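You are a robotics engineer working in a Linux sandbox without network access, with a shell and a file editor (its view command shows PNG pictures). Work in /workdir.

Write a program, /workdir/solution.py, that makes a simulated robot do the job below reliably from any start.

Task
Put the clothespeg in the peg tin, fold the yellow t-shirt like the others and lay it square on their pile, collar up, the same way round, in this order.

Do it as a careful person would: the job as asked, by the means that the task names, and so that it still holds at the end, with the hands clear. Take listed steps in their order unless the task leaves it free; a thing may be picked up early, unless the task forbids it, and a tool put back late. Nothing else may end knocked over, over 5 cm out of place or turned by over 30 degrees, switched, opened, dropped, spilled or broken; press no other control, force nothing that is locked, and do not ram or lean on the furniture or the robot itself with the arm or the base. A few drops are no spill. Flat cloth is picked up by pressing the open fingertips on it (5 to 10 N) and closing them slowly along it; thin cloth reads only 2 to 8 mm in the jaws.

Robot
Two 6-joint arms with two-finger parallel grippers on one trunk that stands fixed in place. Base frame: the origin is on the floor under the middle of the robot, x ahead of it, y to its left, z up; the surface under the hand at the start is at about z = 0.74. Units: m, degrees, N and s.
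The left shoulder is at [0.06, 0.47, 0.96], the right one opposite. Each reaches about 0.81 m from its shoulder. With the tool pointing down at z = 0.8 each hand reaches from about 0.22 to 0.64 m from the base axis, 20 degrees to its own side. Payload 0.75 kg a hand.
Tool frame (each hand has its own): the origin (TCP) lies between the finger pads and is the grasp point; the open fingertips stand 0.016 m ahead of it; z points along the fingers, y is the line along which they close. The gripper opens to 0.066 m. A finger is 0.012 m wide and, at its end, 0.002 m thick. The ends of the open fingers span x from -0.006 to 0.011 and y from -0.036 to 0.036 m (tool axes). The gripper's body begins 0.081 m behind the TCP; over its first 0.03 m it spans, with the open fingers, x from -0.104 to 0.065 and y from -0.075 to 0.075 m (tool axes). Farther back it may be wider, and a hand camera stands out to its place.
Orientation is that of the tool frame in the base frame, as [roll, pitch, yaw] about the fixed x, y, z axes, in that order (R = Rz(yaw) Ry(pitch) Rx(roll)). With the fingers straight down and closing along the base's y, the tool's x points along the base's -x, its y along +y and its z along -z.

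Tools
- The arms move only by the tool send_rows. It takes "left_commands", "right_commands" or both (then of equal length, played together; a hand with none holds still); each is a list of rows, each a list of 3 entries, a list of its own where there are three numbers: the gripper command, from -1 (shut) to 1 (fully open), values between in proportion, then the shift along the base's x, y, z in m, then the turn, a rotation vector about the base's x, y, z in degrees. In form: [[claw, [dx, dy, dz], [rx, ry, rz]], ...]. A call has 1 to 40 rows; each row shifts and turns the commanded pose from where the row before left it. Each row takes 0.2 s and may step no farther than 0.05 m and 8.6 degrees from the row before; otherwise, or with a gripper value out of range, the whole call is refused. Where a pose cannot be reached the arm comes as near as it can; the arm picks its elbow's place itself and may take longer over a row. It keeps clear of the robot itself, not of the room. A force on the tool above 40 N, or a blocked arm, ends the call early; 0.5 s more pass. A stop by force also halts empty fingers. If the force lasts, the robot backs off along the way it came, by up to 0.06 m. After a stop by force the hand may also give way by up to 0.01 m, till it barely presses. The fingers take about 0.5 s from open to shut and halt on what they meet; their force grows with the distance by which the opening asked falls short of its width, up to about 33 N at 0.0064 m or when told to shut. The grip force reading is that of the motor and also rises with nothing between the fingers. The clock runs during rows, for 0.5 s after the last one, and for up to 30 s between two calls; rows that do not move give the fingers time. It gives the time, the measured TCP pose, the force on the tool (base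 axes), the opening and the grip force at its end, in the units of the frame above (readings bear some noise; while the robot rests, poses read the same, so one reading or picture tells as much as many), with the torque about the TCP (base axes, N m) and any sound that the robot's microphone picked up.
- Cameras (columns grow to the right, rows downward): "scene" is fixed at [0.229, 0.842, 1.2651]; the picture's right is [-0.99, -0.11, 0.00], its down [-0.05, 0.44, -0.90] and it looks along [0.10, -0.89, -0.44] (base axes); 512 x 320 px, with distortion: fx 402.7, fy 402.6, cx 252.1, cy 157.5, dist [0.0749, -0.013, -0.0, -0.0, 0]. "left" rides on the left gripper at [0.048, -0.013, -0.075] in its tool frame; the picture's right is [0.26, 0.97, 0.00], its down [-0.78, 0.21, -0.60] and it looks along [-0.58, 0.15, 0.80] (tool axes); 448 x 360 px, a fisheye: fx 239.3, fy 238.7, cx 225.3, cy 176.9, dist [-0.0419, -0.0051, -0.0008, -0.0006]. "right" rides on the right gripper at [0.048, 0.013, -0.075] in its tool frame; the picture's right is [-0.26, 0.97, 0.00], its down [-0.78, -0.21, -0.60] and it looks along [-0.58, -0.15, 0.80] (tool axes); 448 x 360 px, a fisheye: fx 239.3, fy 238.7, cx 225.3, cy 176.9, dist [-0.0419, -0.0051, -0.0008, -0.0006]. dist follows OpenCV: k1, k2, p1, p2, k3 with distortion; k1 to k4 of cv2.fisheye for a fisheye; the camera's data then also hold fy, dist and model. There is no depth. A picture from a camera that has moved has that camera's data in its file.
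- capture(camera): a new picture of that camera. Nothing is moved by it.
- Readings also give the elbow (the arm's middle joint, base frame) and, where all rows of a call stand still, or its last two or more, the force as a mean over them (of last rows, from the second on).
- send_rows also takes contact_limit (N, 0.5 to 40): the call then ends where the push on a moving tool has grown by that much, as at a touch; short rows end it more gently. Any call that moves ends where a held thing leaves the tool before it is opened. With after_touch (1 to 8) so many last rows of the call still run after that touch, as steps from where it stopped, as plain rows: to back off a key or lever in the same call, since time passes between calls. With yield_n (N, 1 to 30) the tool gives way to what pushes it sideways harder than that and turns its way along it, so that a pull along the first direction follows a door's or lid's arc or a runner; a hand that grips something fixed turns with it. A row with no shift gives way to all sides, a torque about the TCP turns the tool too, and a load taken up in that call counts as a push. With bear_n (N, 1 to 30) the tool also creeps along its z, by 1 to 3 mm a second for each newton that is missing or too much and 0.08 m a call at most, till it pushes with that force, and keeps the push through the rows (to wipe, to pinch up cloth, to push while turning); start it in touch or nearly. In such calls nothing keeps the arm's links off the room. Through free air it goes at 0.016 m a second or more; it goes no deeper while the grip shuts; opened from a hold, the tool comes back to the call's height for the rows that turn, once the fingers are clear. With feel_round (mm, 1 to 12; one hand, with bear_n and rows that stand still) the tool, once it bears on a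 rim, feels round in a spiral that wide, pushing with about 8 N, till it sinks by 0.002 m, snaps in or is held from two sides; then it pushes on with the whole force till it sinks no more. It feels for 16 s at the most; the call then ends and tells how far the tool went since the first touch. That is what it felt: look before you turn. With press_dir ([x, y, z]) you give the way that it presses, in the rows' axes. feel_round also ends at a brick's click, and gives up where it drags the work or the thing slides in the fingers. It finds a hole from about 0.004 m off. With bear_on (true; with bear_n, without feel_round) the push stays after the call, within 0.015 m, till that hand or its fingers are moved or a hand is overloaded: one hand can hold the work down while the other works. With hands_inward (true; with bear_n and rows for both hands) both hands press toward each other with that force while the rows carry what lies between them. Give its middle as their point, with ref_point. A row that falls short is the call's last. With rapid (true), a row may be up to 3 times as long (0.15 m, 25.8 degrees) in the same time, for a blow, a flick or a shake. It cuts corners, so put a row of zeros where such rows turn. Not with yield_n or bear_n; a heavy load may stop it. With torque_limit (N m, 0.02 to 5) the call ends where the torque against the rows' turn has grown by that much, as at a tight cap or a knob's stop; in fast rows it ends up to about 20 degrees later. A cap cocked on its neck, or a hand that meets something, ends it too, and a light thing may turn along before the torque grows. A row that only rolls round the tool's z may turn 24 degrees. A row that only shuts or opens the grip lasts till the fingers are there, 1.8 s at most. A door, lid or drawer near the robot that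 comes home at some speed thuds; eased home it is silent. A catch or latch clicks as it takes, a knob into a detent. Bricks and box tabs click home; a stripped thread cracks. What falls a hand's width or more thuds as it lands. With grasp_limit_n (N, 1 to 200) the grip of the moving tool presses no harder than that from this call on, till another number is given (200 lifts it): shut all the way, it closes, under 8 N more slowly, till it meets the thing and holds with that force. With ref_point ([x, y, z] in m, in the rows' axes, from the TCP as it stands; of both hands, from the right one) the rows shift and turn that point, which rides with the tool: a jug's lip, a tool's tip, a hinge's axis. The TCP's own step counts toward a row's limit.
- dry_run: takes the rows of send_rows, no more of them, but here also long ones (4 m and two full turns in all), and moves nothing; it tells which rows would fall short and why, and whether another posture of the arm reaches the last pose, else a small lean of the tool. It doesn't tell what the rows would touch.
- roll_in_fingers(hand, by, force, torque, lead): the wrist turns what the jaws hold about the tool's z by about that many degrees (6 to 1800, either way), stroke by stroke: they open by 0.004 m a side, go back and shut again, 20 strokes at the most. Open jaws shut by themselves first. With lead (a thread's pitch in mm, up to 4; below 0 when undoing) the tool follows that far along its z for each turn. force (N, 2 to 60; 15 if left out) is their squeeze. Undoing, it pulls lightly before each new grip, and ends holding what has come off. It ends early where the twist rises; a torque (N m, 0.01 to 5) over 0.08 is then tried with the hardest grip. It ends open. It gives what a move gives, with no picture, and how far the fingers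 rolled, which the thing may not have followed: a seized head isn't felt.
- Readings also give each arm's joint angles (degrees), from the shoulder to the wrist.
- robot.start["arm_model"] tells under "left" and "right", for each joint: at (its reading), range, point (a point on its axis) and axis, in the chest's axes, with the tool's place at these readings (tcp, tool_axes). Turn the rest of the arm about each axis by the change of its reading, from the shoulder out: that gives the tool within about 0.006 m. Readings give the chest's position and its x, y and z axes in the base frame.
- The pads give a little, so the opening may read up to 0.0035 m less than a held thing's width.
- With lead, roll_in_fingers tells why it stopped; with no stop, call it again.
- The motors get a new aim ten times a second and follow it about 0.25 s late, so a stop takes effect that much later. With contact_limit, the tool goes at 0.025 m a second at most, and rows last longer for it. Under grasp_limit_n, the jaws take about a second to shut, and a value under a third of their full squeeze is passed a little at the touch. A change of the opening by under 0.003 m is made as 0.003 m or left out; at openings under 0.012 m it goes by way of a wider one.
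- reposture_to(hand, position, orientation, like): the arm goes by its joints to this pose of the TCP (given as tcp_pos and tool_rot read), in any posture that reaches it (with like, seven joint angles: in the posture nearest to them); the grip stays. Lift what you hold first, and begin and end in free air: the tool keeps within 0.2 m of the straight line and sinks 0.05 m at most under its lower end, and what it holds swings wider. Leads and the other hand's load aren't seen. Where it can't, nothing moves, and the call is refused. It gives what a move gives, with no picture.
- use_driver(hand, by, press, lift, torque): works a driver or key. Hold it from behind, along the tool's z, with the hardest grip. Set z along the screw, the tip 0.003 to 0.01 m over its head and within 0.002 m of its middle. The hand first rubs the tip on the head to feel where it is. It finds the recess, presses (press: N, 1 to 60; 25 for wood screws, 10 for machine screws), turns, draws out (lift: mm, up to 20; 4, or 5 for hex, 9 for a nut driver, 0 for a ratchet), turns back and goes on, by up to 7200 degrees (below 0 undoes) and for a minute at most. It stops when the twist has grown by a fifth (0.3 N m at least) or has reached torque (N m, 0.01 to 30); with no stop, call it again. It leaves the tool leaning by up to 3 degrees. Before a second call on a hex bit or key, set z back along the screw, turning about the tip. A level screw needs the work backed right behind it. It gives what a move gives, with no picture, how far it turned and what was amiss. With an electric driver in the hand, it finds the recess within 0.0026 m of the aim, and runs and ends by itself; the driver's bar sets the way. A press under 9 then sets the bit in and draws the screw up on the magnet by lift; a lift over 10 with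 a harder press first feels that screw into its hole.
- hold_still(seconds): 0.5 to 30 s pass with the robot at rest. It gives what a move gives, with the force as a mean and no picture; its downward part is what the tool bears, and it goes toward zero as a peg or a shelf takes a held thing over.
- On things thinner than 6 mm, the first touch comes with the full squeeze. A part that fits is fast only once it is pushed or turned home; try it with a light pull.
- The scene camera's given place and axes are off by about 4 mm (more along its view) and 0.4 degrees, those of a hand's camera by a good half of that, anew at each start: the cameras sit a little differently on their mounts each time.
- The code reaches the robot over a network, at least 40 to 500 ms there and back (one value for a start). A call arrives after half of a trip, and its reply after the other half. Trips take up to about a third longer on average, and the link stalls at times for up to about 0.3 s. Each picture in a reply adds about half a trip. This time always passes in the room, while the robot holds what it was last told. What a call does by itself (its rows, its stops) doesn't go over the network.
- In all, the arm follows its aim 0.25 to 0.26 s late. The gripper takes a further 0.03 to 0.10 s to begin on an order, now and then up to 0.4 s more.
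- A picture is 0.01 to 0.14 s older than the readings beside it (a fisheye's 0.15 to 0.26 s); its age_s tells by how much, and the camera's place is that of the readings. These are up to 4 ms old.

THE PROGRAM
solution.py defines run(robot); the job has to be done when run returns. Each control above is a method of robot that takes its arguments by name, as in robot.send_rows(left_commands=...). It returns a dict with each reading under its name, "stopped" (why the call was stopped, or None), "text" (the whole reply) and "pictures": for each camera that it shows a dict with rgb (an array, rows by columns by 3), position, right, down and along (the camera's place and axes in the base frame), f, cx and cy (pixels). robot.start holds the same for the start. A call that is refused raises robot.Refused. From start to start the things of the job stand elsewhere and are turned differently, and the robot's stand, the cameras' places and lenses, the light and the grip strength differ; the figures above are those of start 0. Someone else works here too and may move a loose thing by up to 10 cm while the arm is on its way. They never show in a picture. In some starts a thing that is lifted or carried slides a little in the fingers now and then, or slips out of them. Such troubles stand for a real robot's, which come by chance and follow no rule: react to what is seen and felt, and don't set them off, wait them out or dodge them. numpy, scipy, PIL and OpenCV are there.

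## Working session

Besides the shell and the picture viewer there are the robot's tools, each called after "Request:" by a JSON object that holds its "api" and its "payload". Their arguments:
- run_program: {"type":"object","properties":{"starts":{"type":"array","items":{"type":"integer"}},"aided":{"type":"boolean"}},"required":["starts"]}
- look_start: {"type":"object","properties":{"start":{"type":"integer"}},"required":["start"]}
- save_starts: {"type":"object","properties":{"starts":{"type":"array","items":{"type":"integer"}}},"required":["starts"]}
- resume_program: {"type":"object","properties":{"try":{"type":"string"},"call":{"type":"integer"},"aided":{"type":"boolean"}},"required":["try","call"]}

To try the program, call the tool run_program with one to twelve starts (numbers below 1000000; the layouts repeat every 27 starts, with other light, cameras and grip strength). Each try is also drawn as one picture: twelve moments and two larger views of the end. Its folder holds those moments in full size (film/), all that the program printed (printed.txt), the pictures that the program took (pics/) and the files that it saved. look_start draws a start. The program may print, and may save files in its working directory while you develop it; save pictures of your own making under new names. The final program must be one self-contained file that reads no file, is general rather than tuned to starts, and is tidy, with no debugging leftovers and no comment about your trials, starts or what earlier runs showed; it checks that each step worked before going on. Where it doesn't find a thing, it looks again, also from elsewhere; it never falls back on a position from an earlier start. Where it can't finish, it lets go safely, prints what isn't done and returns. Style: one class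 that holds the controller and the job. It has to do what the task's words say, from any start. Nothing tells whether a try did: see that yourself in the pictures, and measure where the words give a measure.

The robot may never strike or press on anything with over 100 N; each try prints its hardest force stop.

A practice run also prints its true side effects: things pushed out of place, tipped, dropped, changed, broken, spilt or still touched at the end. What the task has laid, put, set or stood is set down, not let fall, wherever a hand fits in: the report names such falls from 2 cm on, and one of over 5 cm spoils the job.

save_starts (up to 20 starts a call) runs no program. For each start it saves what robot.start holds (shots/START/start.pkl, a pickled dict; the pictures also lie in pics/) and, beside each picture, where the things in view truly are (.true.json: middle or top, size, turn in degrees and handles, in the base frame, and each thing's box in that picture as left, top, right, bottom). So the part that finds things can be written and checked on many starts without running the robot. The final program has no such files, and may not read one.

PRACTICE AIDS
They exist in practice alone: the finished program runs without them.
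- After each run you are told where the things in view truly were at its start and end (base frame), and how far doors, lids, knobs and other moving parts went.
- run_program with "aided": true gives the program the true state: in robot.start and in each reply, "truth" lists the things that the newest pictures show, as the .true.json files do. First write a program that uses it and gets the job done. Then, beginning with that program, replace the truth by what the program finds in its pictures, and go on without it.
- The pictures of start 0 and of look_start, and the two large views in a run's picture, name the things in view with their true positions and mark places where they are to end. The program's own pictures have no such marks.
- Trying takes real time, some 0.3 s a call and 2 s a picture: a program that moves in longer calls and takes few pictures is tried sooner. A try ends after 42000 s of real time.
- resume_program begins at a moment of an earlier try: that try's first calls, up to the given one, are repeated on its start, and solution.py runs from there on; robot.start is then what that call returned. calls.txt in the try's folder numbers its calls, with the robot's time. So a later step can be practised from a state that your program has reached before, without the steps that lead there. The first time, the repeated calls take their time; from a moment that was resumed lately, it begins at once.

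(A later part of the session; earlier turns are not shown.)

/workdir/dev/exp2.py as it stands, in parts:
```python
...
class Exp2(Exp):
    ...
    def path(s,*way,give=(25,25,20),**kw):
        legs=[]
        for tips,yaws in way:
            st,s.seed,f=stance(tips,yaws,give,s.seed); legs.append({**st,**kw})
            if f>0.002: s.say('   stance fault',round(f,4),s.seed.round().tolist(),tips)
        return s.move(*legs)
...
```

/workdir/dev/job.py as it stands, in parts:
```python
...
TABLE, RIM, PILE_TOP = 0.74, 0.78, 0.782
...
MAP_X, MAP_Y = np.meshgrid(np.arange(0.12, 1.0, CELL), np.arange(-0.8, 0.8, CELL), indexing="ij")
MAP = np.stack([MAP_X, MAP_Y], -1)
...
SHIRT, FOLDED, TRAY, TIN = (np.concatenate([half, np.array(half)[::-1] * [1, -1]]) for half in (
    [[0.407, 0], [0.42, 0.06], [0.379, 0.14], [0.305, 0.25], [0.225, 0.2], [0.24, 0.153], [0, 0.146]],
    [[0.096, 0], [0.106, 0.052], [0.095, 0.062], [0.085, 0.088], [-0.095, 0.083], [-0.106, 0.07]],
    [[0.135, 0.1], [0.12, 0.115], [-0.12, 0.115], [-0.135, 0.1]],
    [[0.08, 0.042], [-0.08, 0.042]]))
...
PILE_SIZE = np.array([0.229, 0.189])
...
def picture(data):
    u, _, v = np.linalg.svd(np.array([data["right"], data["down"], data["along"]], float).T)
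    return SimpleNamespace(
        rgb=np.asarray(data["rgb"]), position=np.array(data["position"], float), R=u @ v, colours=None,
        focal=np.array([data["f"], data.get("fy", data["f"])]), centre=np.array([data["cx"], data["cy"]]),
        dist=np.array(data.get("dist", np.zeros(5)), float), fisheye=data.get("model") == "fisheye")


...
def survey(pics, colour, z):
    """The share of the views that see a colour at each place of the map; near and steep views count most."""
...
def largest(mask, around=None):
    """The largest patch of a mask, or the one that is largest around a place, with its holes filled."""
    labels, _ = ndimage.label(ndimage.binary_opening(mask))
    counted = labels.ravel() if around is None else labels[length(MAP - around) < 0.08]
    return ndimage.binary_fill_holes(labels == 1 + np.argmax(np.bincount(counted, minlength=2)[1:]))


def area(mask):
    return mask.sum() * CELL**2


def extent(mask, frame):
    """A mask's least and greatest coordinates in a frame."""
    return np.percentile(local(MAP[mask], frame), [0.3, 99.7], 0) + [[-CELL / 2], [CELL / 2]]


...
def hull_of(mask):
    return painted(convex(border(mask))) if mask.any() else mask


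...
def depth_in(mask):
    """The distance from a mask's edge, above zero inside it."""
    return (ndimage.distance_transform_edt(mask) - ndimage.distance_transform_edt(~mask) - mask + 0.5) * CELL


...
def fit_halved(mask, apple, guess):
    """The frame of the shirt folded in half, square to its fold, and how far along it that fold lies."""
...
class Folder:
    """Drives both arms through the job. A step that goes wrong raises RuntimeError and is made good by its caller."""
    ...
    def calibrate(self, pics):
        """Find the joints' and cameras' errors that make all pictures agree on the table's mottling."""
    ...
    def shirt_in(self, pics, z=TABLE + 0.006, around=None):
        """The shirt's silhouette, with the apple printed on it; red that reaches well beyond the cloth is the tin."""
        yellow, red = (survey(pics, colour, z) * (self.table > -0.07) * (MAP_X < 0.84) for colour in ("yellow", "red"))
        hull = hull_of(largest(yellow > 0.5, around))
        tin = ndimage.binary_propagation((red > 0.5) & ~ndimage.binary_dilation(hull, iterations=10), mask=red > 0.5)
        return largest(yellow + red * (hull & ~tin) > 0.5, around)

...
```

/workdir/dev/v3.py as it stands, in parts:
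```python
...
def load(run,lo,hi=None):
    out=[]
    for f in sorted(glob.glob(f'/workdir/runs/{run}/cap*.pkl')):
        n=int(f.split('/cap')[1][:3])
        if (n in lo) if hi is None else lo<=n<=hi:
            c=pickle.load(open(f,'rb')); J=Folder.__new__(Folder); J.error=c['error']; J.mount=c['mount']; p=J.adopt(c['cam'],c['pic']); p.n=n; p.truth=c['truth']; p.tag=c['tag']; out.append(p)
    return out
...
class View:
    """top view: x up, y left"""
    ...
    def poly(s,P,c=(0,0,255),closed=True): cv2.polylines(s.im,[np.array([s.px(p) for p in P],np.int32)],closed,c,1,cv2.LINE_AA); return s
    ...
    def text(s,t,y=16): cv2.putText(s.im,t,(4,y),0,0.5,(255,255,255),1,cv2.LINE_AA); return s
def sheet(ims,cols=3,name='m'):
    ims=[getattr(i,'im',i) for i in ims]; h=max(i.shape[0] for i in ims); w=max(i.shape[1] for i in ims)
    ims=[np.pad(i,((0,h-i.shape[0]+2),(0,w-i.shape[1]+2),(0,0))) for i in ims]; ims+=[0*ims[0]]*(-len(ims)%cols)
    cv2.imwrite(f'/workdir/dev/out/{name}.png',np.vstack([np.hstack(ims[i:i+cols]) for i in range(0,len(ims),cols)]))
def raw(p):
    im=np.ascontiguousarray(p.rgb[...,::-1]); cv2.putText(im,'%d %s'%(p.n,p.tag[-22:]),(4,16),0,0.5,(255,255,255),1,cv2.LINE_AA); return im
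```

```bash
cd /workdir; sed -n 1200,1500p solution.py; cat dev/v3.py
```

```text
            span = length(spot - held[:2]) + 0.55 * (held[2] - TABLE)
            if by_end and (span > 0.39 or passes > 1):
                break
            hand, by_end = other, True
        self.spread(span - 0.005)

    def spread(self, span):
        """Stretch the shirt between the hands and lay it down, its hanging side first."""
        def line(x, z, y=MIDDLE):
            return {hand: np.array([x, y + SIDE[hand] * span / 2, z]) for hand in SIDE}

        def crowding(place):
            ends = np.array(list(line(place[0], TABLE, place[1]).values()))
            room = min(distance_to(box, ends).min() for box in self.things.values())
            lack = hinge(0.05 - room) + hinge(self.edge + 0.28 - place[0])
            return length(place - np.array([0.605, 0.02])) + 4 * lack

        self.hoist(line(0.42, 1.08))
        span = self.tauten(line(0.42, 1.08), 0.52)
        x, y = min(product(np.arange(-0.06, 0.07, 0.02) + 0.605, np.arange(0.02, 0.13, 0.02)), key=crowding)
        self.carry(line(x - 0.285, 1.03, y + 0.01), line(x, TABLE + 0.03, y))
        self.let_go(SIDE, 0.045)

    def reopen(self, lie):
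        self.open_out(self.take_end(lie), True)

    def spread_crosswise(self, hold):
        self.pinch(hold.spots, hold.yaws, 0.055)
        self.spread(0.42)

    def handiest_hold(self, pairs, line):
        """The handiest of these (left, right) spots to pinch and then turn the hands' line to a bearing, if any."""
        choices = []
        for left, right in pairs:
            spots, present = {"left": left, "right": right}, bearing(left - right)
            turn = wrap(line - present)
            if max(abs(wrap(present - 90)), abs(turn)) > 120 or not all(map(self.can_pinch, SIDE, (left, right))):
                continue
            yaws = {hand: easy_yaw(hand, spots[hand], present + 0.6 * turn) - 0.6 * turn for hand in SIDE}
            plan = self.stance({hand: at(spots[hand], TABLE) for hand in SIDE}, yaws)
            if plan.fault < 0.003:
                choices.append(SimpleNamespace(cost=plan.effort + abs(turn) / 60, spots=spots, yaws=yaws,
                                               span=length(left - right) + 0.005))
        return min(choices, key=lambda hold: hold.cost, default=None)

    def lay_flat(self, hold):
        """Let the shirt hang by its shoulders and lay it down, collar first; on a narrow table the hem turns under."""
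        def pair(x, y, height):
            return {hand: np.array([x, y + SIDE[hand] * hold.span / 2, TABLE + height]) for hand in SIDE}

        slack = hinge(self.edge - 0.295)
        self.pinch(hold.spots, hold.yaws, 0.036)
        self.hoist(pair(0.52, 0.06, 0.44))
        self.carry(pair(0.705 - slack, 0.01, 0.41), pair(0.705, 0.01, 0.41 - slack))
        self.carry(pair(0.66, 0.02, 0.335 - slack), pair(0.5 + slack / 2, 0.04, 0.16 - slack / 2),
                   pair(0.345 + slack, 0.05, 0.022))
        self.let_go(SIDE, 0.03)

    def double_back(self, hold, frame, span, extra):
        """Lay the shirt down by its shoulders, out and back along a frame; the upper part is longer by twice extra."""
        def pair(along, height):
            return {hand: at(placed([along, 0], frame) + [SIDE[hand] * span / 2, 0], TABLE + height) for hand in SIDE}

        self.pinch(hold.spots, hold.yaws, 0.036)
        self.hoist(pair(0.082, 0.43))
        self.carry(pair(0.127, 0.402))
        self.lower(pair(0.047, 0.352), pair(extra - 0.084, 0.232 + extra), pair(extra - 0.103, 0.214 + extra))
        self.carry(pair(0.003 + 1.5 * extra, 0.142 + extra / 2), pair(0.097 + 2 * extra, 0.024), step=0.035)
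        self.let_go(SIDE, 0.03)

    def turn_over(self, hold):
        """Lay a face-down shirt face up with its collar to the right, swap its shoulders there and lay it flat."""
        far = np.clip(self.edge + 0.292, 0.555, 0.595)
        span = min(hold.span, far - self.edge - 0.032)
        self.double_back(hold, [far - span / 2, 0.167, -90], span, 0.046)
        spots = rim_spots(depth_in(self.shirt_in(self.look_down())), [far - span / 2, -0.028, -90], span / 2)
        swapped = len(spots) == 2 and self.handiest_hold([spots], 90)
        self.expect(swapped, "the turned shirt's shoulders are out of reach")
        swapped.span = hold.span
        self.lay_flat(swapped)

    # ------------------------------------------------------------ folding

    def halve(self, hold):
        """Fold the collar half onto the hem half, with the collar to the left."""
        self.double_back(hold, [max(0.45, self.edge + 0.15), MIDDLE - 0.012, 90], hold.span, 0)

    def read_halved(self):
        pics = self.look_down()
        mask = self.shirt_in(pics, TABLE + 0.01)
        apple = mask & (survey(pics, "red", TABLE + 0.012) > 0.5)
        self.expect(area(apple) > 0.7 * APPLE_AREA, "the halved shirt does not show its front")
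        frame, fold = fit_halved(mask, MAP[apple].mean(0), 90)
        along, across = local(MAP[mask], frame).T
        flap = across[abs(along - fold - 0.012) < 0.006].max(initial=0) - SIDE_FOLD
        self.expect(abs(SHIRT_LENGTH - fold - 0.218) < 0.025, "the half fold is out of true")
        self.expect(flap > 0.048, "the near side is too short to turn under")
        return SimpleNamespace(frame=frame, fold=fold, mask=mask)

    def fetch_pile(self, halved):
        """Bring the pile beside the halved shirt and roughly in line with it, where both hands reach across it."""
        def awkward(frames):
            reach = np.maximum(*(radius("left", placed([0.07, side], frames)) for side in (0.09, -0.09)))
            askew = abs(wrap(frames[..., 2] - halved.frame[2] - 20))
            return hinge(reach - 0.675) / 0.028 + hinge(askew - 20) / 7 + hinge(0.4 - frames[..., 0]) / 0.02

        self.move_pile(awkward, halved.mask)

    def take_halved(self):
        """Pinch all layers of the halved shirt on its near fold line; give where, along the shirt from its middle."""
        for inset in (0.058, 0.072, 0.086):
            halved = self.read_halved()
            along = {"left": SHIRT_LENGTH - inset, "right": halved.fold + 0.025}
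            spots = {hand: placed([along[hand], SIDE_FOLD], halved.frame) for hand in SIDE}
            yaws = dict.fromkeys(SIDE, halved.frame[2] - 180)
            if self.attempt(self.pinch, spots, yaws, 0.06, 1) and self.width("left") > 0.0034:
                self.hoist({hand: at(spots[hand] + [0.04, 0.003 * SIDE[hand]], PILE_TOP + 0.35) for hand in SIDE})
                return {hand: along[hand] - (halved.fold + SHIRT_LENGTH) / 2 for hand in SIDE}
            self.let_go(SIDE, 0.06)
        raise RuntimeError("the halved shirt's layers could not all be pinched")

    def drape(self, along):
        """Lay the hanging halved shirt on the pile, out and back, so that both of its sides turn under."""
        def line(ahead, height):
            return {hand: at(placed([along[hand] + 0.005 * SIDE[hand], -ahead], self.things["pile"].frame),
                             PILE_TOP + height) for hand in SIDE}

        self.hoist(line(-0.066, 0.355))
        self.lower(line(-0.056, 0.315), line(0.074, 0.186), line(0.094, 0.164))
        self.carry(line(0.009, 0.112), line(-0.059, 0.026), step=0.035)
        self.let_go(SIDE, 0.03)

    def pat(self):
        """Press down the fold at the end opposite the collar, which tends to stand up."""
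        pile = self.things["pile"].frame
        R = tool(easy_yaw("right", pile, pile[2]))
        for spot in placed([[-0.09, 0.055], [-0.09, -0.055]], pile):
            above = {"right": dict(p=at(spot, 0.9), R=R, grip=jaws(0.035))}
            self.move({**above, **self.parked("left")}, {"right": dict(p=at(spot, PILE_TOP + 0.024)), "step": 0.03},
                      {"rows": 2}, above)

    def flaws(self, pics):
        """What keeps the shirt from lying neatly on the pile."""
        pile = self.things["pile"].frame
        mask = self.shirt_in(pics, PILE_TOP + 0.015, pile[:2])
        apple = mask & (survey(pics, "red", PILE_TOP + 0.028) > 0.5)
        if area(apple) < 0.7 * APPLE_AREA:
            return ["its front does not show"]
        edges, (along, across) = extent(mask, pile), local(MAP[apple].mean(0), pile)
        bare = (survey(pics, "green", PILE_TOP) > 0.5) & (length(MAP - pile[:2]) < 0.25)
        size, self.overhang = edges[1] - edges[0], edges.mean(0)
        beyond = edges * [[-1], [1]] - PILE_SIZE / 2
        faults = {"its edges are off the pile's": beyond.max() > 0.017 or beyond.min() < -0.022,
                  "it leaves the pile bare": area(bare) > 0.004,
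                  "its size is off": abs(size - PILE_SIZE).max() > 0.024,
                  "it is not square": area(mask) < 0.83 * size.prod(),
                  "its collar is turned under": edges[1, 0] - along < 0.122,
                  "its collar is off the middle": abs(across - edges[:, 1].mean()) > 0.02}
        return [name for name, fault in faults.items() if fault]

    def verify(self, pics):
        flaws = self.flaws(pics)
        self.expect(not flaws, "the shirt is not neat: " + ", ".join(flaws))

    def finish(self):
        """Take the halved shirt onto the pile, and the pile back to its place."""
        pile = self.things["pile"]
        self.fetch_pile(self.read_halved())
        self.drape(self.take_halved())
        self.overhang = np.zeros(2)
        self.attempt(self.pat)
        self.verify(self.look_at("right", pile.frame, "left"))
        self.return_pile()
        self.verify(self.find_pile(pile.frame))

    def take_off(self, middle):
        """Take the shirt off the tray or the pile; open it out at once if the pile is in its place."""
        hand = "left" if radius("left", middle) < max(0.69, radius("right", middle)) else "right"
        self.lift_heap(hand, self.look_at(hand, middle))
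        if self.pile_at_rest():
            self.open_out(hand, False)
        else:
            self.lay_aside(hand)

    def pile_at_rest(self):
        return self.overhang is None and length(self.things["pile"].frame[:2] - self.homes["pile"][:2]) < 0.04

    def find_bare_pile(self):
        self.overhang = None
        self.find_pile(self.things["pile"].frame)

    def advance(self):
        """Look at the shirt and take it one step on; tell whether it then lies neatly on the pile."""
        pics = self.look_down()
        if area(self.shirt_in(pics)) < 0.01:
            pics = self.look_round()
        mask, top = self.shirt_in(pics), self.shirt_in(pics, RIM)
        self.expect(area(mask) > 0.01 and top.any(), "the shirt is not in sight")
        middle = at(MAP[top].mean(0), TABLE)
        if any(distance_to(self.things[name], middle) < 0.02 for name in ("tray", "pile")):
            self.layings, self.last_step = 0, None
            self.take_off(middle)
            return False
        if not self.pile_at_rest():
            self.find_bare_pile()
            self.return_pile(mask)
        step, hold = self.next_step(mask, mask & (survey(pics, "red", TABLE + 0.006) > 0.5))
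        self.layings = 1 + self.layings if step == self.lay_flat else int(step == self.turn_over)
        self.last_step = step
        step(hold)
        if step == self.halve:
            self.finish()
        return step == self.halve

    def next_step(self, mask, apple):
        """The step that suits the way the shirt lies on the table, and what to take hold of for it."""
        lie, face_up = read_lie(mask, apple), area(apple) > 0.3 * APPLE_AREA
        plain = lie.plain and self.last_step != self.halve
        shoulders, choices = plain and find_shoulders(lie, apple), []
        if shoulders and self.layings and (not face_up or lies_open(mask, shoulders)):
            choices.append((self.halve if face_up else self.turn_over, [shoulders.spots], 0))
        if shoulders and self.layings < 4:
            choices.append((self.lay_flat, [shoulders.spots], 90))
        if plain and self.last_step != self.spread_crosswise:
            choices.append((self.spread_crosswise, diagonals(lie), 90))
        for step, pairs, line in choices:
            hold = self.handiest_hold(pairs, line)
            if hold:
                return step, hold
        return self.reopen, lie

    def lay_aside(self, hand):
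        """Lower the shirt from one hand onto the free middle of the table."""
        x, k = max(0.44, self.edge + 0.14), SIDE[hand]
        self.move({**self.raised([hand], 0.2), OTHER[hand]: dict(grip=OPEN)},
                  {hand: dict(p=[x, 0.12 - 0.03 * k, TABLE + 0.44], R=tool(-70 * k)), **self.parked(OTHER[hand])},
                  {hand: dict(p=[x, 0.13 + 0.05 * k, TABLE + 0.06])})
        self.let_go([hand], 0.055)

    def set_down(self):
        """After a mishap, put the shirt back on the table and empty the hands."""
        holders = [hand for hand in SIDE if self.holds(hand) and self.tip(hand)[2] > TABLE + 0.06]
        if holders:
            self.let_go([OTHER[holders[0]]], 0.055)
            self.attempt(self.lay_aside, holders[0])
        self.let_go(SIDE, 0.055)

    def fold_shirt(self):
        for _ in range(40):
            try:
                if self.advance():
                    return
            except RuntimeError as trouble:
                print("Shirt:", trouble)
                self.set_down()
        raise RuntimeError("the shirt is not folded neatly on the pile")

    # ------------------------------------------------------------ the whole job

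    def attempt(self, step, *arguments):
        try:
            step(*arguments)
            return True
        except (RuntimeError, self.robot.Refused) as trouble:
            print("Trouble:", trouble)
            return False

    def make_room(self):
        """Note where the pile and the tray stand, and slide the tray to the table's left end."""
        self.find_bare_pile()
        self.homes = {name: self.things[name].frame.copy() for name in ("pile", "tray")}
        x, _, angle = self.homes["tray"]
        end = MAP_Y[(self.table > 0) & (abs(MAP_X - x) < 0.05)].max()
        self.shift_tray(np.array([x, end - 0.095, 90 * np.round(angle / 90)]))

    def do_job(self):
        steps = {"the peg is not in the tin": lambda: self.stow_peg(self.take_stock()),
                 "the tray was not moved aside": self.make_room,
                 "the shirt is not folded neatly on the pile": self.fold_shirt}
        undone = list(steps)
        while undone and self.attempt(steps[undone[0]]):
            undone.pop(0)
        if self.homes and undone and not self.attempt(self.return_pile):
            undone.append("the pile is not back in its place")
        if self.homes and not self.attempt(self.shift_tray, self.homes["tray"]):
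            undone.append("the tray is not back in its place")
        self.attempt(self.move, self.raised(SIDE, 0.03, grip=OPEN), self.parked(*SIDE))
        print("Not done: " + "; ".join(undone) if undone else "Done.")


def run(robot):
    Folder(robot).do_job()
import sys,glob,pickle,time; sys.path.insert(0,'/workdir/dev')
from job import *
def load(run,lo,hi=None):
    out=[]
    for f in sorted(glob.glob(f'/workdir/runs/{run}/cap*.pkl')):
        n=int(f.split('/cap')[1][:3])
        if (n in lo) if hi is None else lo<=n<=hi:
            c=pickle.load(open(f,'rb')); J=Folder.__new__(Folder); J.error=c['error']; J.mount=c['mount']; p=J.adopt(c['cam'],c['pic']); p.n=n; p.truth=c['truth']; p.tag=c['tag']; out.append(p)
    return out
def job_at(run,n=None):
    fs=sorted(glob.glob(f'/workdir/runs/{run}/*.sav')); f=[f for f in fs if n is None or int(f.split('/')[-1][:3])<=n] or fs[:1]
    S=pickle.load(open(f[-1],'rb')); J=Folder.__new__(Folder); J.__dict__.update(S['job']); J.args=S['args']; return J
class View:
    """top view: x up, y left"""
    def __init__(s,pics,z=TABLE+0.005,xr=(0.2,0.8),yr=(-0.3,0.5),res=0.0016,frame=(0,0,0)):
        s.x1,s.y1,s.res=xr[1],yr[1],res; X,Y=np.meshgrid(np.arange(xr[1],xr[0],-res),np.arange(yr[1],yr[0],-res),indexing='ij'); s.G=np.stack([X,Y],-1); P=at(placed(s.G,frame),z); acc=0; W=1e-12
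        for p in pics:
            p.colours=p.colours or colours(p); uv=project(p,P).astype(np.float32); r=lambda im: cv2.remap(np.asarray(im,np.float32),uv[...,0],uv[...,1],cv2.INTER_LINEAR)
            v=P-p.position; d=length(v); w=((r(p.colours['clear'])>0.99)+1e-4)*(r(np.ones(p.rgb.shape[:2]))>0.99)*(v@p.R[:,2]>0.3*d)*(v[...,2]**6/d**8)**2
            acc=acc+w[...,None]*r(p.rgb); W=W+w
        s.im=np.ascontiguousarray(np.clip(acc/W[...,None]*1.15,0,255).astype(np.uint8)[...,::-1])
    def px(s,p): return int(round((s.y1-p[1])/s.res)),int(round((s.x1-p[0])/s.res))
    def poly(s,P,c=(0,0,255),closed=True): cv2.polylines(s.im,[np.array([s.px(p) for p in P],np.int32)],closed,c,1,cv2.LINE_AA); return s
    def dot(s,p,c=(255,0,0),r=3): cv2.circle(s.im,s.px(p),r,c,-1); return s
    def mask(s,m,c=(255,255,255)):
        M=lookup(m.astype(np.float32),s.G)>0.5; s.im[M&~ndimage.binary_erosion(M)]=c; return s
    def text(s,t,y=16): cv2.putText(s.im,t,(4,y),0,0.5,(255,255,255),1,cv2.LINE_AA); return s
def sheet(ims,cols=3,name='m'):
    ims=[getattr(i,'im',i) for i in ims]; h=max(i.shape[0] for i in ims); w=max(i.shape[1] for i in ims)
    ims=[np.pad(i,((0,h-i.shape[0]+2),(0,w-i.shape[1]+2),(0,0))) for i in ims]; ims+=[0*ims[0]]*(-len(ims)%cols)
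    cv2.imwrite(f'/workdir/dev/out/{name}.png',np.vstack([np.hstack(ims[i:i+cols]) for i in range(0,len(ims),cols)]))
def raw(p):
    im=np.ascontiguousarray(p.rgb[...,::-1]); cv2.putText(im,'%d %s'%(p.n,p.tag[-22:]),(4,16),0,0.5,(255,255,255),1,cv2.LINE_AA); return im
```

```bash
cd /workdir/dev; cat > ends33.py <<'E'
"""raw last views of the bundle for a clean batch"""
import sys,glob,json,os
from PIL import Image
from v3 import *
def pics_of(run,cam):
    out=[]
    for f in sorted(glob.glob(f'/workdir/runs/{run}/pics/*_{cam}.png')):
        d=json.load(open(f[:-4]+'.json')); d['rgb']=np.array(Image.open(f).convert('RGB')); p=picture(d); p.n=int(os.path.basename(f).split('_')[0]); p.tag=run[-3:]; p.name=cam; out.append(p)
    return sorted(out,key=lambda p:p.n)
if __name__=='__main__':
    ims=[]
    for run in sorted(glob.glob('/workdir/runs/%s_start*'%sys.argv[1])):
        run=os.path.basename(run); P=pics_of(run,'right'); ims.append(raw(P[-1]))
    sheet(ims,4)
E
python ends33.py 033; cat ../runs/033_start335/pics/$(ls ../runs/033_start335/pics | grep right.json | tail -1)
```

```text
{"position": [0.329, -0.5088, 1.1415], "right": [0.1033, 0.9945, -0.0193], "down": [0.8181, -0.0739, 0.5703], "along": [0.5657, -0.0747, -0.8212], "f": 239.3, "cx": 225.3, "cy": 176.9, "fy": 238.7, "dist": [-0.0419, -0.0051, -0.0008, -0.0006], "model": "fisheye", "age_s": 0.253}
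```

View /workdir/dev/out/m.png

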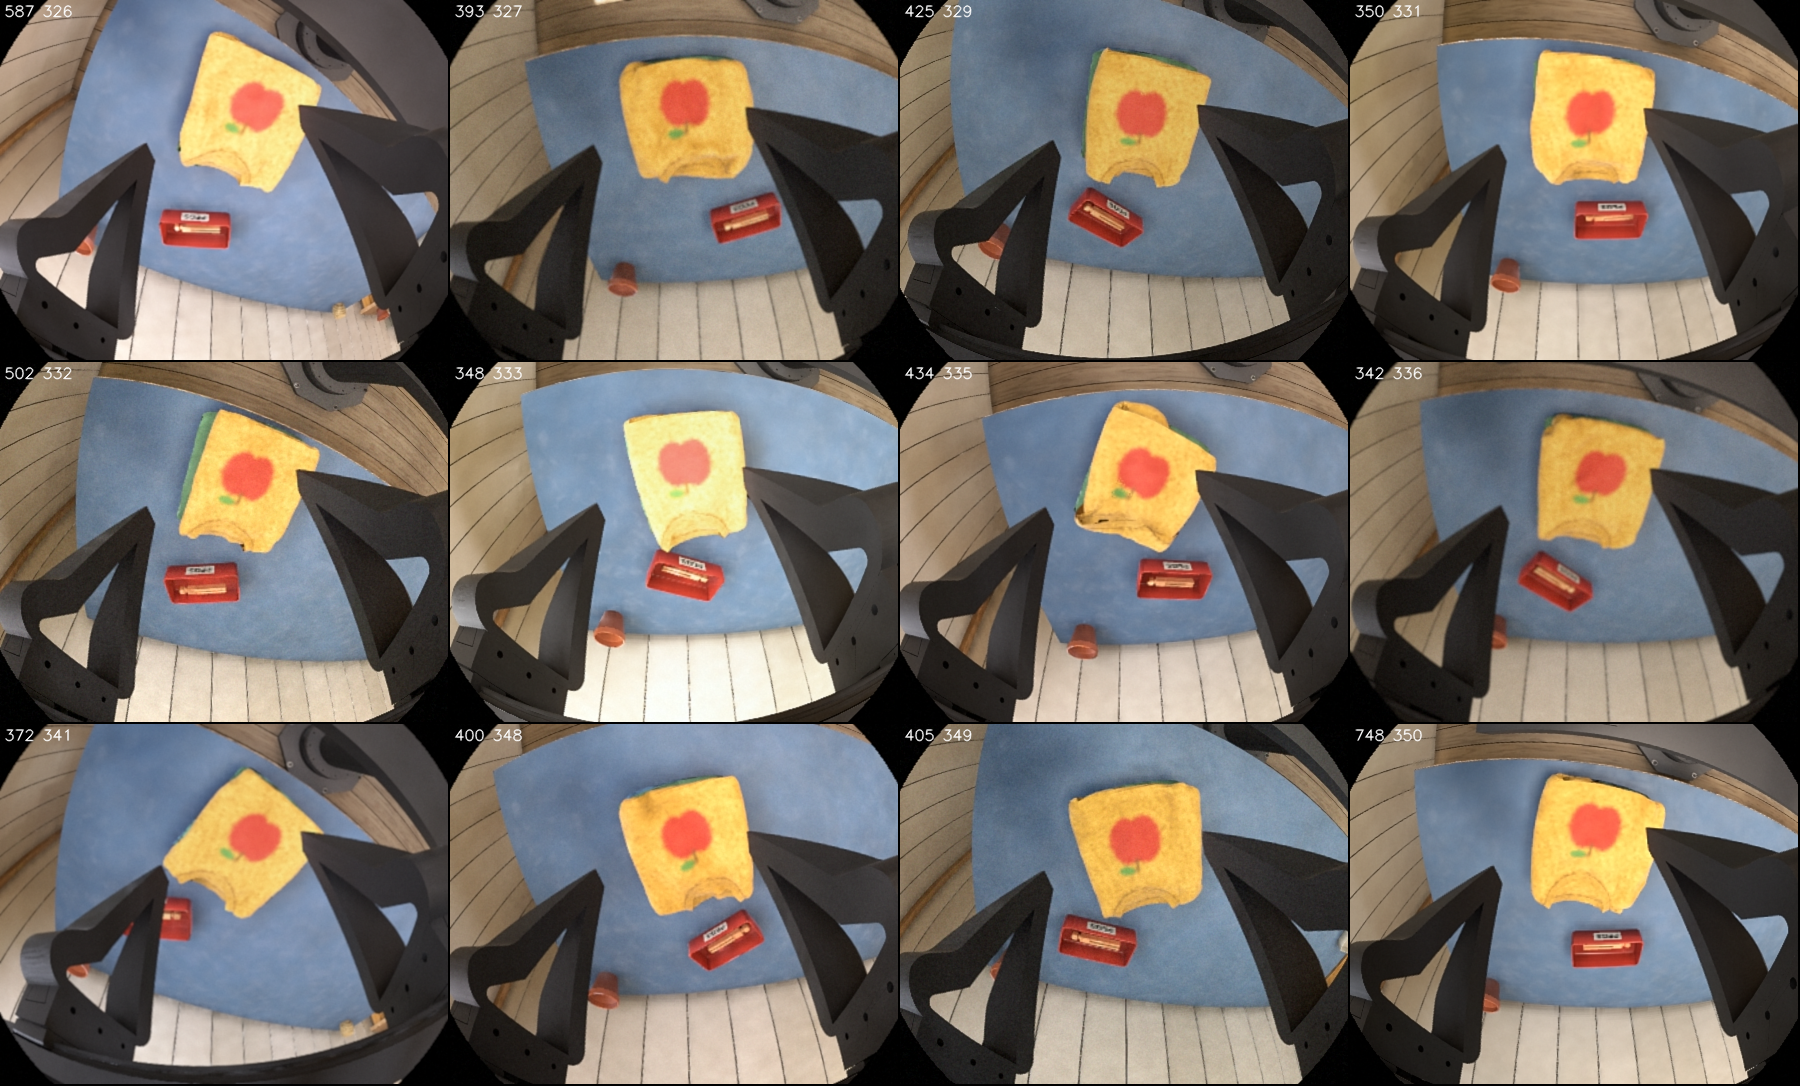

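Request:
{"api": "save_starts", "payload": {"starts": [326,327,329,331,332,333,335,336,341,348,349,350]}}

```text
shots/326: start.pkl, pics/000_scene.true.json, pics/000_right.true.json, pics/000_left.true.json
shots/327: start.pkl, pics/000_scene.true.json, pics/000_right.true.json, pics/000_left.true.json
shots/329: start.pkl, pics/000_scene.true.json, pics/000_right.true.json, pics/000_left.true.json
shots/331: start.pkl, pics/000_scene.true.json, pics/000_right.true.json, pics/000_left.true.json
shots/332: start.pkl, pics/000_scene.true.json, pics/000_right.true.json, pics/000_left.true.json
shots/333: start.pkl, pics/000_scene.true.json, pics/000_right.true.json, pics/000_left.true.json
shots/335: start.pkl, pics/000_scene.true.json, pics/000_right.true.json, pics/000_left.true.json
shots/336: start.pkl, pics/000_scene.true.json, pics/000_right.true.json, pics/000_left.true.json
shots/341: start.pkl, pics/000_scene.true.json, pics/000_right.true.json, pics/000_left.true.json
shots/348: start.pkl, pics/000_scene.true.json, pics/000_right.true.json, pics/000_left.true.json
shots/349: start.pkl, pics/000_scene.true.json, pics/000_right.true.json, pics/000_left.true.json
shots/350: start.pkl, pics/000_scene.true.json, pics/000_right.true.json, pics/000_left.true.json
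```

```bash
cd /workdir; ls runs/033_start335/pics | grep png | tr '\n' ' '; echo; head -40 runs/033_start335/calls.txt | cut -c1-160; nproc
```

```text
000_left.png 000_right.png 000_scene.png 007_left.png 008_right.png 011_left.png 012_right.png 015_left.png 016_right.png 018_left.png 019_right.png 022_left.png 023_right.png 024_scene.png 027_right.png 029_right.png 032_left.png 041_left.png 042_right.png 045_left.png 046_right.png 047_scene.png 049_right.png 052_right.png 055_right.png 065_right.png 067_right.png 070_right.png 072_right.png 074_left.png 077_left.png 084_left.png 087_left.png 089_left.png 090_right.png 092_left.png 093_right.png 095_scene.png 097_left.png 099_left.png 107_right.png 110_right.png 118_left.png 120_left.png 134_left.png 135_right.png 138_left.png 139_right.png 140_scene.png 149_left.png 151_left.png 164_left.png 165_right.png 167_left.png 168_right.png 169_scene.png 178_right.png 180_right.png 192_left.png 193_right.png 195_left.png 196_right.png 197_scene.png 207_left.png 208_right.png 210_left.png 211_right.png 212_scene.png 224_left.png 225_right.png 227_left.png 228_right.png 229_scene.png 239_left.png 240_right.png 242_left.png 243_right.png 244_scene.png 256_left.png 257_right.png 259_left.png 260_right.png 261_scene.png 273_right.png 275_right.png 284_right.png 287_right.png 295_right.png 297_right.png 311_right.png 313_right.png 322_right.png 324_right.png 326_left.png 327_right.png 329_left.png 330_right.png 331_scene.png 345_right.png 347_right.png 358_right.png 360_right.png 368_right.png 370_right.png 381_right.png 383_right.png 392_right.png 394_right.png 405_right.png 407_right.png 415_right.png 417_right.png 428_right.png 430_right.png 432_right.png 434_right.png 436_left.png 438_left.png 444_left.png 447_left.png 
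1 0.9 s send_rows
2 2.7 s reposture_to
3 3.8 s send_rows
4 5.7 s reposture_to
5 7.8 s send_rows
6 8.2 s capture
7 8.7 s capture
8 12.3 s send_rows
9 12.7 s capture
10 13.2 s capture
11 17.4 s send_rows
12 17.7 s capture
13 18.2 s capture
14 20.9 s send_rows
15 21.2 s capture
16 21.7 s capture
17 25.7 s send_rows
18 26.0 s capture
19 26.5 s capture
20 27.1 s capture
21 41.9 s send_rows
22 42.3 s capture
23 44.4 s send_rows
24 44.7 s capture
25 51.4 s send_rows
26 51.7 s capture
27 54.8 s send_rows
28 56.8 s send_rows
29 59.1 s send_rows
30 60.6 s send_rows
31 62.8 s send_rows
32 65.7 s send_rows
33 66.1 s capture
34 66.6 s capture
35 68.5 s send_rows
36 68.8 s capture
37 69.3 s capture
38 69.8 s capture
39 72.5 s send_rows
40 72.8 s capture
2
```

```bash
cd /workdir/dev; cmp job.py ../solution.py && echo same; cat > meas33.py <<'E'
"""calibrate a clean run's pictures as the program did, keep the calibration"""
import sys,glob,json,os,pickle
from PIL import Image
from v3 import *
def data(f):
    d=json.load(open(f[:-4]+'.json')); d['rgb']=np.array(Image.open(f).convert('RGB')); return d
def files(run): return sorted(glob.glob(f'/workdir/runs/{run}/pics/*.png'),key=lambda f:int(os.path.basename(f).split('_')[0]))
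def adopt(J,f):
    n,cam=os.path.basename(f)[:-4].split('_'); p=J.adopt(cam,data(f)); p.n=int(n); p.tag=cam; return p
def job_of(run):
    cache=f'/workdir/dev/out/cal_{run}.pkl'; k=int(run.split('start')[1])
    J=Folder(SimpleNamespace(start=pickle.load(open(f'/workdir/shots/{k}/start.pkl','rb'))))
    if os.path.exists(cache):
        J.__dict__.update(pickle.load(open(cache,'rb'))); return J
    P=[adopt(J,f) for f in files(run)[:14]]; ok=J.calibrate(P)
    J.table=depth_in(hull_of(largest(survey(P,'table',TABLE)>0.6))); J.edge=MAP_X[(J.table>0)&(abs(MAP_Y)<0.2)].min(initial=1)
    pickle.dump(dict(error=J.error,table=J.table,edge=J.edge),open(cache,'wb')); print(run,ok,J.edge,flush=True); return J
if __name__=='__main__':
    for run in sorted(glob.glob('/workdir/runs/%s_start*'%sys.argv[1])): job_of(os.path.basename(run))
E
time python meas33.py 033
```

```text
same
033_start326 True 0.21600000000000008
033_start327 True 0.3280000000000002
033_start329 True 0.22000000000000008
033_start331 True 0.2680000000000001
033_start332 True 0.3760000000000002
033_start333 True 0.2280000000000001
033_start335 True 0.3280000000000002
033_start336 True 0.22000000000000008
033_start341 True 0.2680000000000001
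033_start348 True 0.22000000000000008
033_start349 True 0.21600000000000008
033_start350 True 0.2240000000000001
real	2m12.012s
user	2m34.728s
sys	0m2.172s
```

```bash
cd /workdir/dev; cat > fin33.py <<'E'
"""last views of the bundle, framed on the true end place of the green shirt"""
from meas33 import *
END={'033':{326:(.369,-.281,-76),327:(.466,-.478,-85),329:(.43,-.38,-85),331:(.402,-.443,-86),332:(.491,-.317,-85),333:(.413,-.464,-78),335:(.48,-.496,-115),336:(.374,-.443,-90),341:(.418,-.28,-100),348:(.453,-.51,-79),349:(.456,-.349,-60),350:(.359,-.434,-94)}}
if __name__=='__main__':
    ims=[]
    for k,(x,y,a) in END[sys.argv[1]].items():
        run='%s_start%d'%(sys.argv[1],k); J=job_of(run); P=[adopt(J,f) for f in [f for f in files(run) if 'right' in f][-2:]]; fr=np.array([x,y,a+90])
        V=View(P,PILE_TOP+0.018,xr=(-0.16,0.16),yr=(-0.16,0.16),res=0.32/400,frame=fr); V.im=(V.im/1.15).astype(np.uint8)
        V.poly(np.array([[1,1],[1,-1],[-1,-1],[-1,1]])*[0.1145,0.0945],(0,255,0))
        m=J.shirt_in(P,PILE_TOP+0.015,fr[:2]); e=extent(m,fr); b=(e*[[-1],[1]]-PILE_SIZE/2)*1e3
        V.text(run).text('beyond back %.0f front %.0f right %.0f left %.0f'%tuple(b.T.ravel()),372).text('size %.0f x %.0f fill %.2f'%(*(e[1]-e[0])*1e3,area(m)/np.prod(e[1]-e[0])),392); ims.append(V)
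        print(k,'beyond',b.T.ravel().round(),'size diff',((e[1]-e[0]-PILE_SIZE)*1e3).round(),'fill %.2f'%(area(m)/np.prod(e[1]-e[0])))
    sheet(ims,4)
E
python fin33.py 033
```

```text
326 beyond [ 17. -17.  -4.   6.] size diff [-0.  2.] fill 0.90
327 beyond [ -3. -11.   9.   2.] size diff [-14.  11.] fill 0.91
329 beyond [ 3. -3. -8. -1.] size diff [-0. -9.] fill 0.90
331 beyond [ 8. -9. -6.  5.] size diff [-1. -1.] fill 0.92
332 beyond [ -7.  -3. -16.   6.] size diff [-10. -11.] fill 0.90
333 beyond [  6.   0. -11.  -6.] size diff [  7. -17.] fill 0.90
335 beyond [  8. -15.  -7.  -1.] size diff [-7. -8.] fill 0.90
336 beyond [ -3.  -2. -12.   6.] size diff [-5. -5.] fill 0.92
341 beyond [  2. -12.  -2.   1.] size diff [-11.  -1.] fill 0.92
348 beyond [-11.   3.  -8.   9.] size diff [-8.  1.] fill 0.93
349 beyond [  6. -16.  -4.   5.] size diff [-10.   1.] fill 0.92
350 beyond [-4.  1. -4. 12.] size diff [-4.  8.] fill 0.91
```

View /workdir/dev/out/m.png

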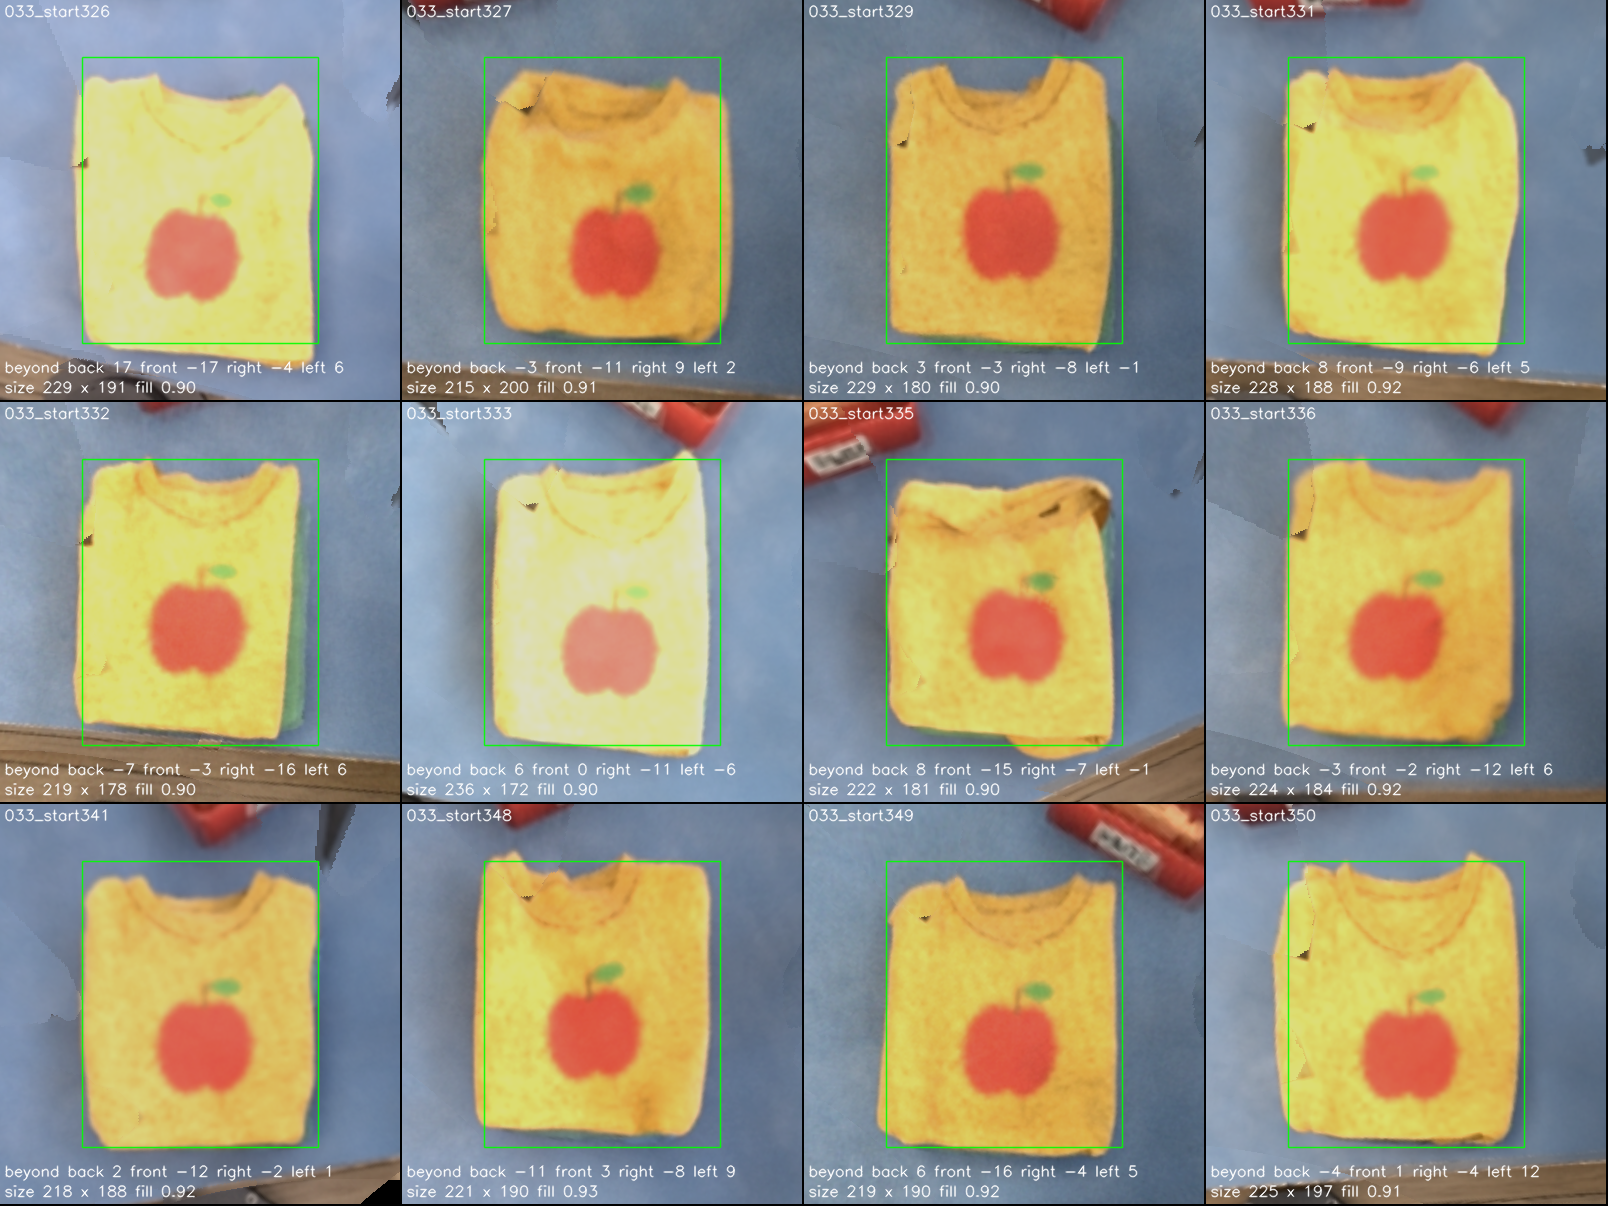

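```bash
cd /workdir/dev; cat > hal33.py <<'E'
"""the halved shirt as last seen before it was taken"""
from meas33 import *
def groups(run):
    fs=files(run); G=[]
    for i,f in enumerate(fs):
        if 'scene' in f and i>14 and [os.path.basename(g).split('_')[1] for g in fs[i-4:i]]==['left.png','right.png']*2: G.append(fs[i-4:i+1])
    return G
if __name__=='__main__':
    ims=[]
    for run in sorted(glob.glob('/workdir/runs/%s_start*'%sys.argv[1])):
        run=os.path.basename(run); J=job_of(run); P=[adopt(J,f) for f in groups(run)[-1]]
        mask=J.shirt_in(P,TABLE+0.01); apple=mask&(survey(P,'red',TABLE+0.012)>0.5); fr,fold=fit_halved(mask,MAP[apple].mean(0),90)
        V=View(P,TABLE+0.01,xr=(0.12,0.48),yr=(-0.28,0.28),res=0.56/440,frame=fr); V.im=(V.im/1.15).astype(np.uint8)
        V.poly(SHIRT,(0,255,0)).poly([[fold,-0.2],[fold,0.2]],(255,0,0)).text('%s fold %.3f edge %.2f'%(run[-3:],fold,J.edge)); ims.append(V)
    sheet(ims,4)
E
python hal33.py 033
python - <<'E'
import glob,cv2,numpy as np
ims=[]
for f in sorted(glob.glob('/workdir/runs/033_start*/film.png')):
    im=cv2.imread(f); h=im.shape[0]; b=im[h-400:,:]; b=b.copy(); cv2.putText(b,f.split('start')[1][:3],(5,390),0,1,(255,255,255),2); ims.append(b)
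print(ims[0].shape)
cv2.imwrite('/workdir/dev/out/e1.png',np.vstack(ims[:4]))
E
```

```text
(400, 1280, 3)
```

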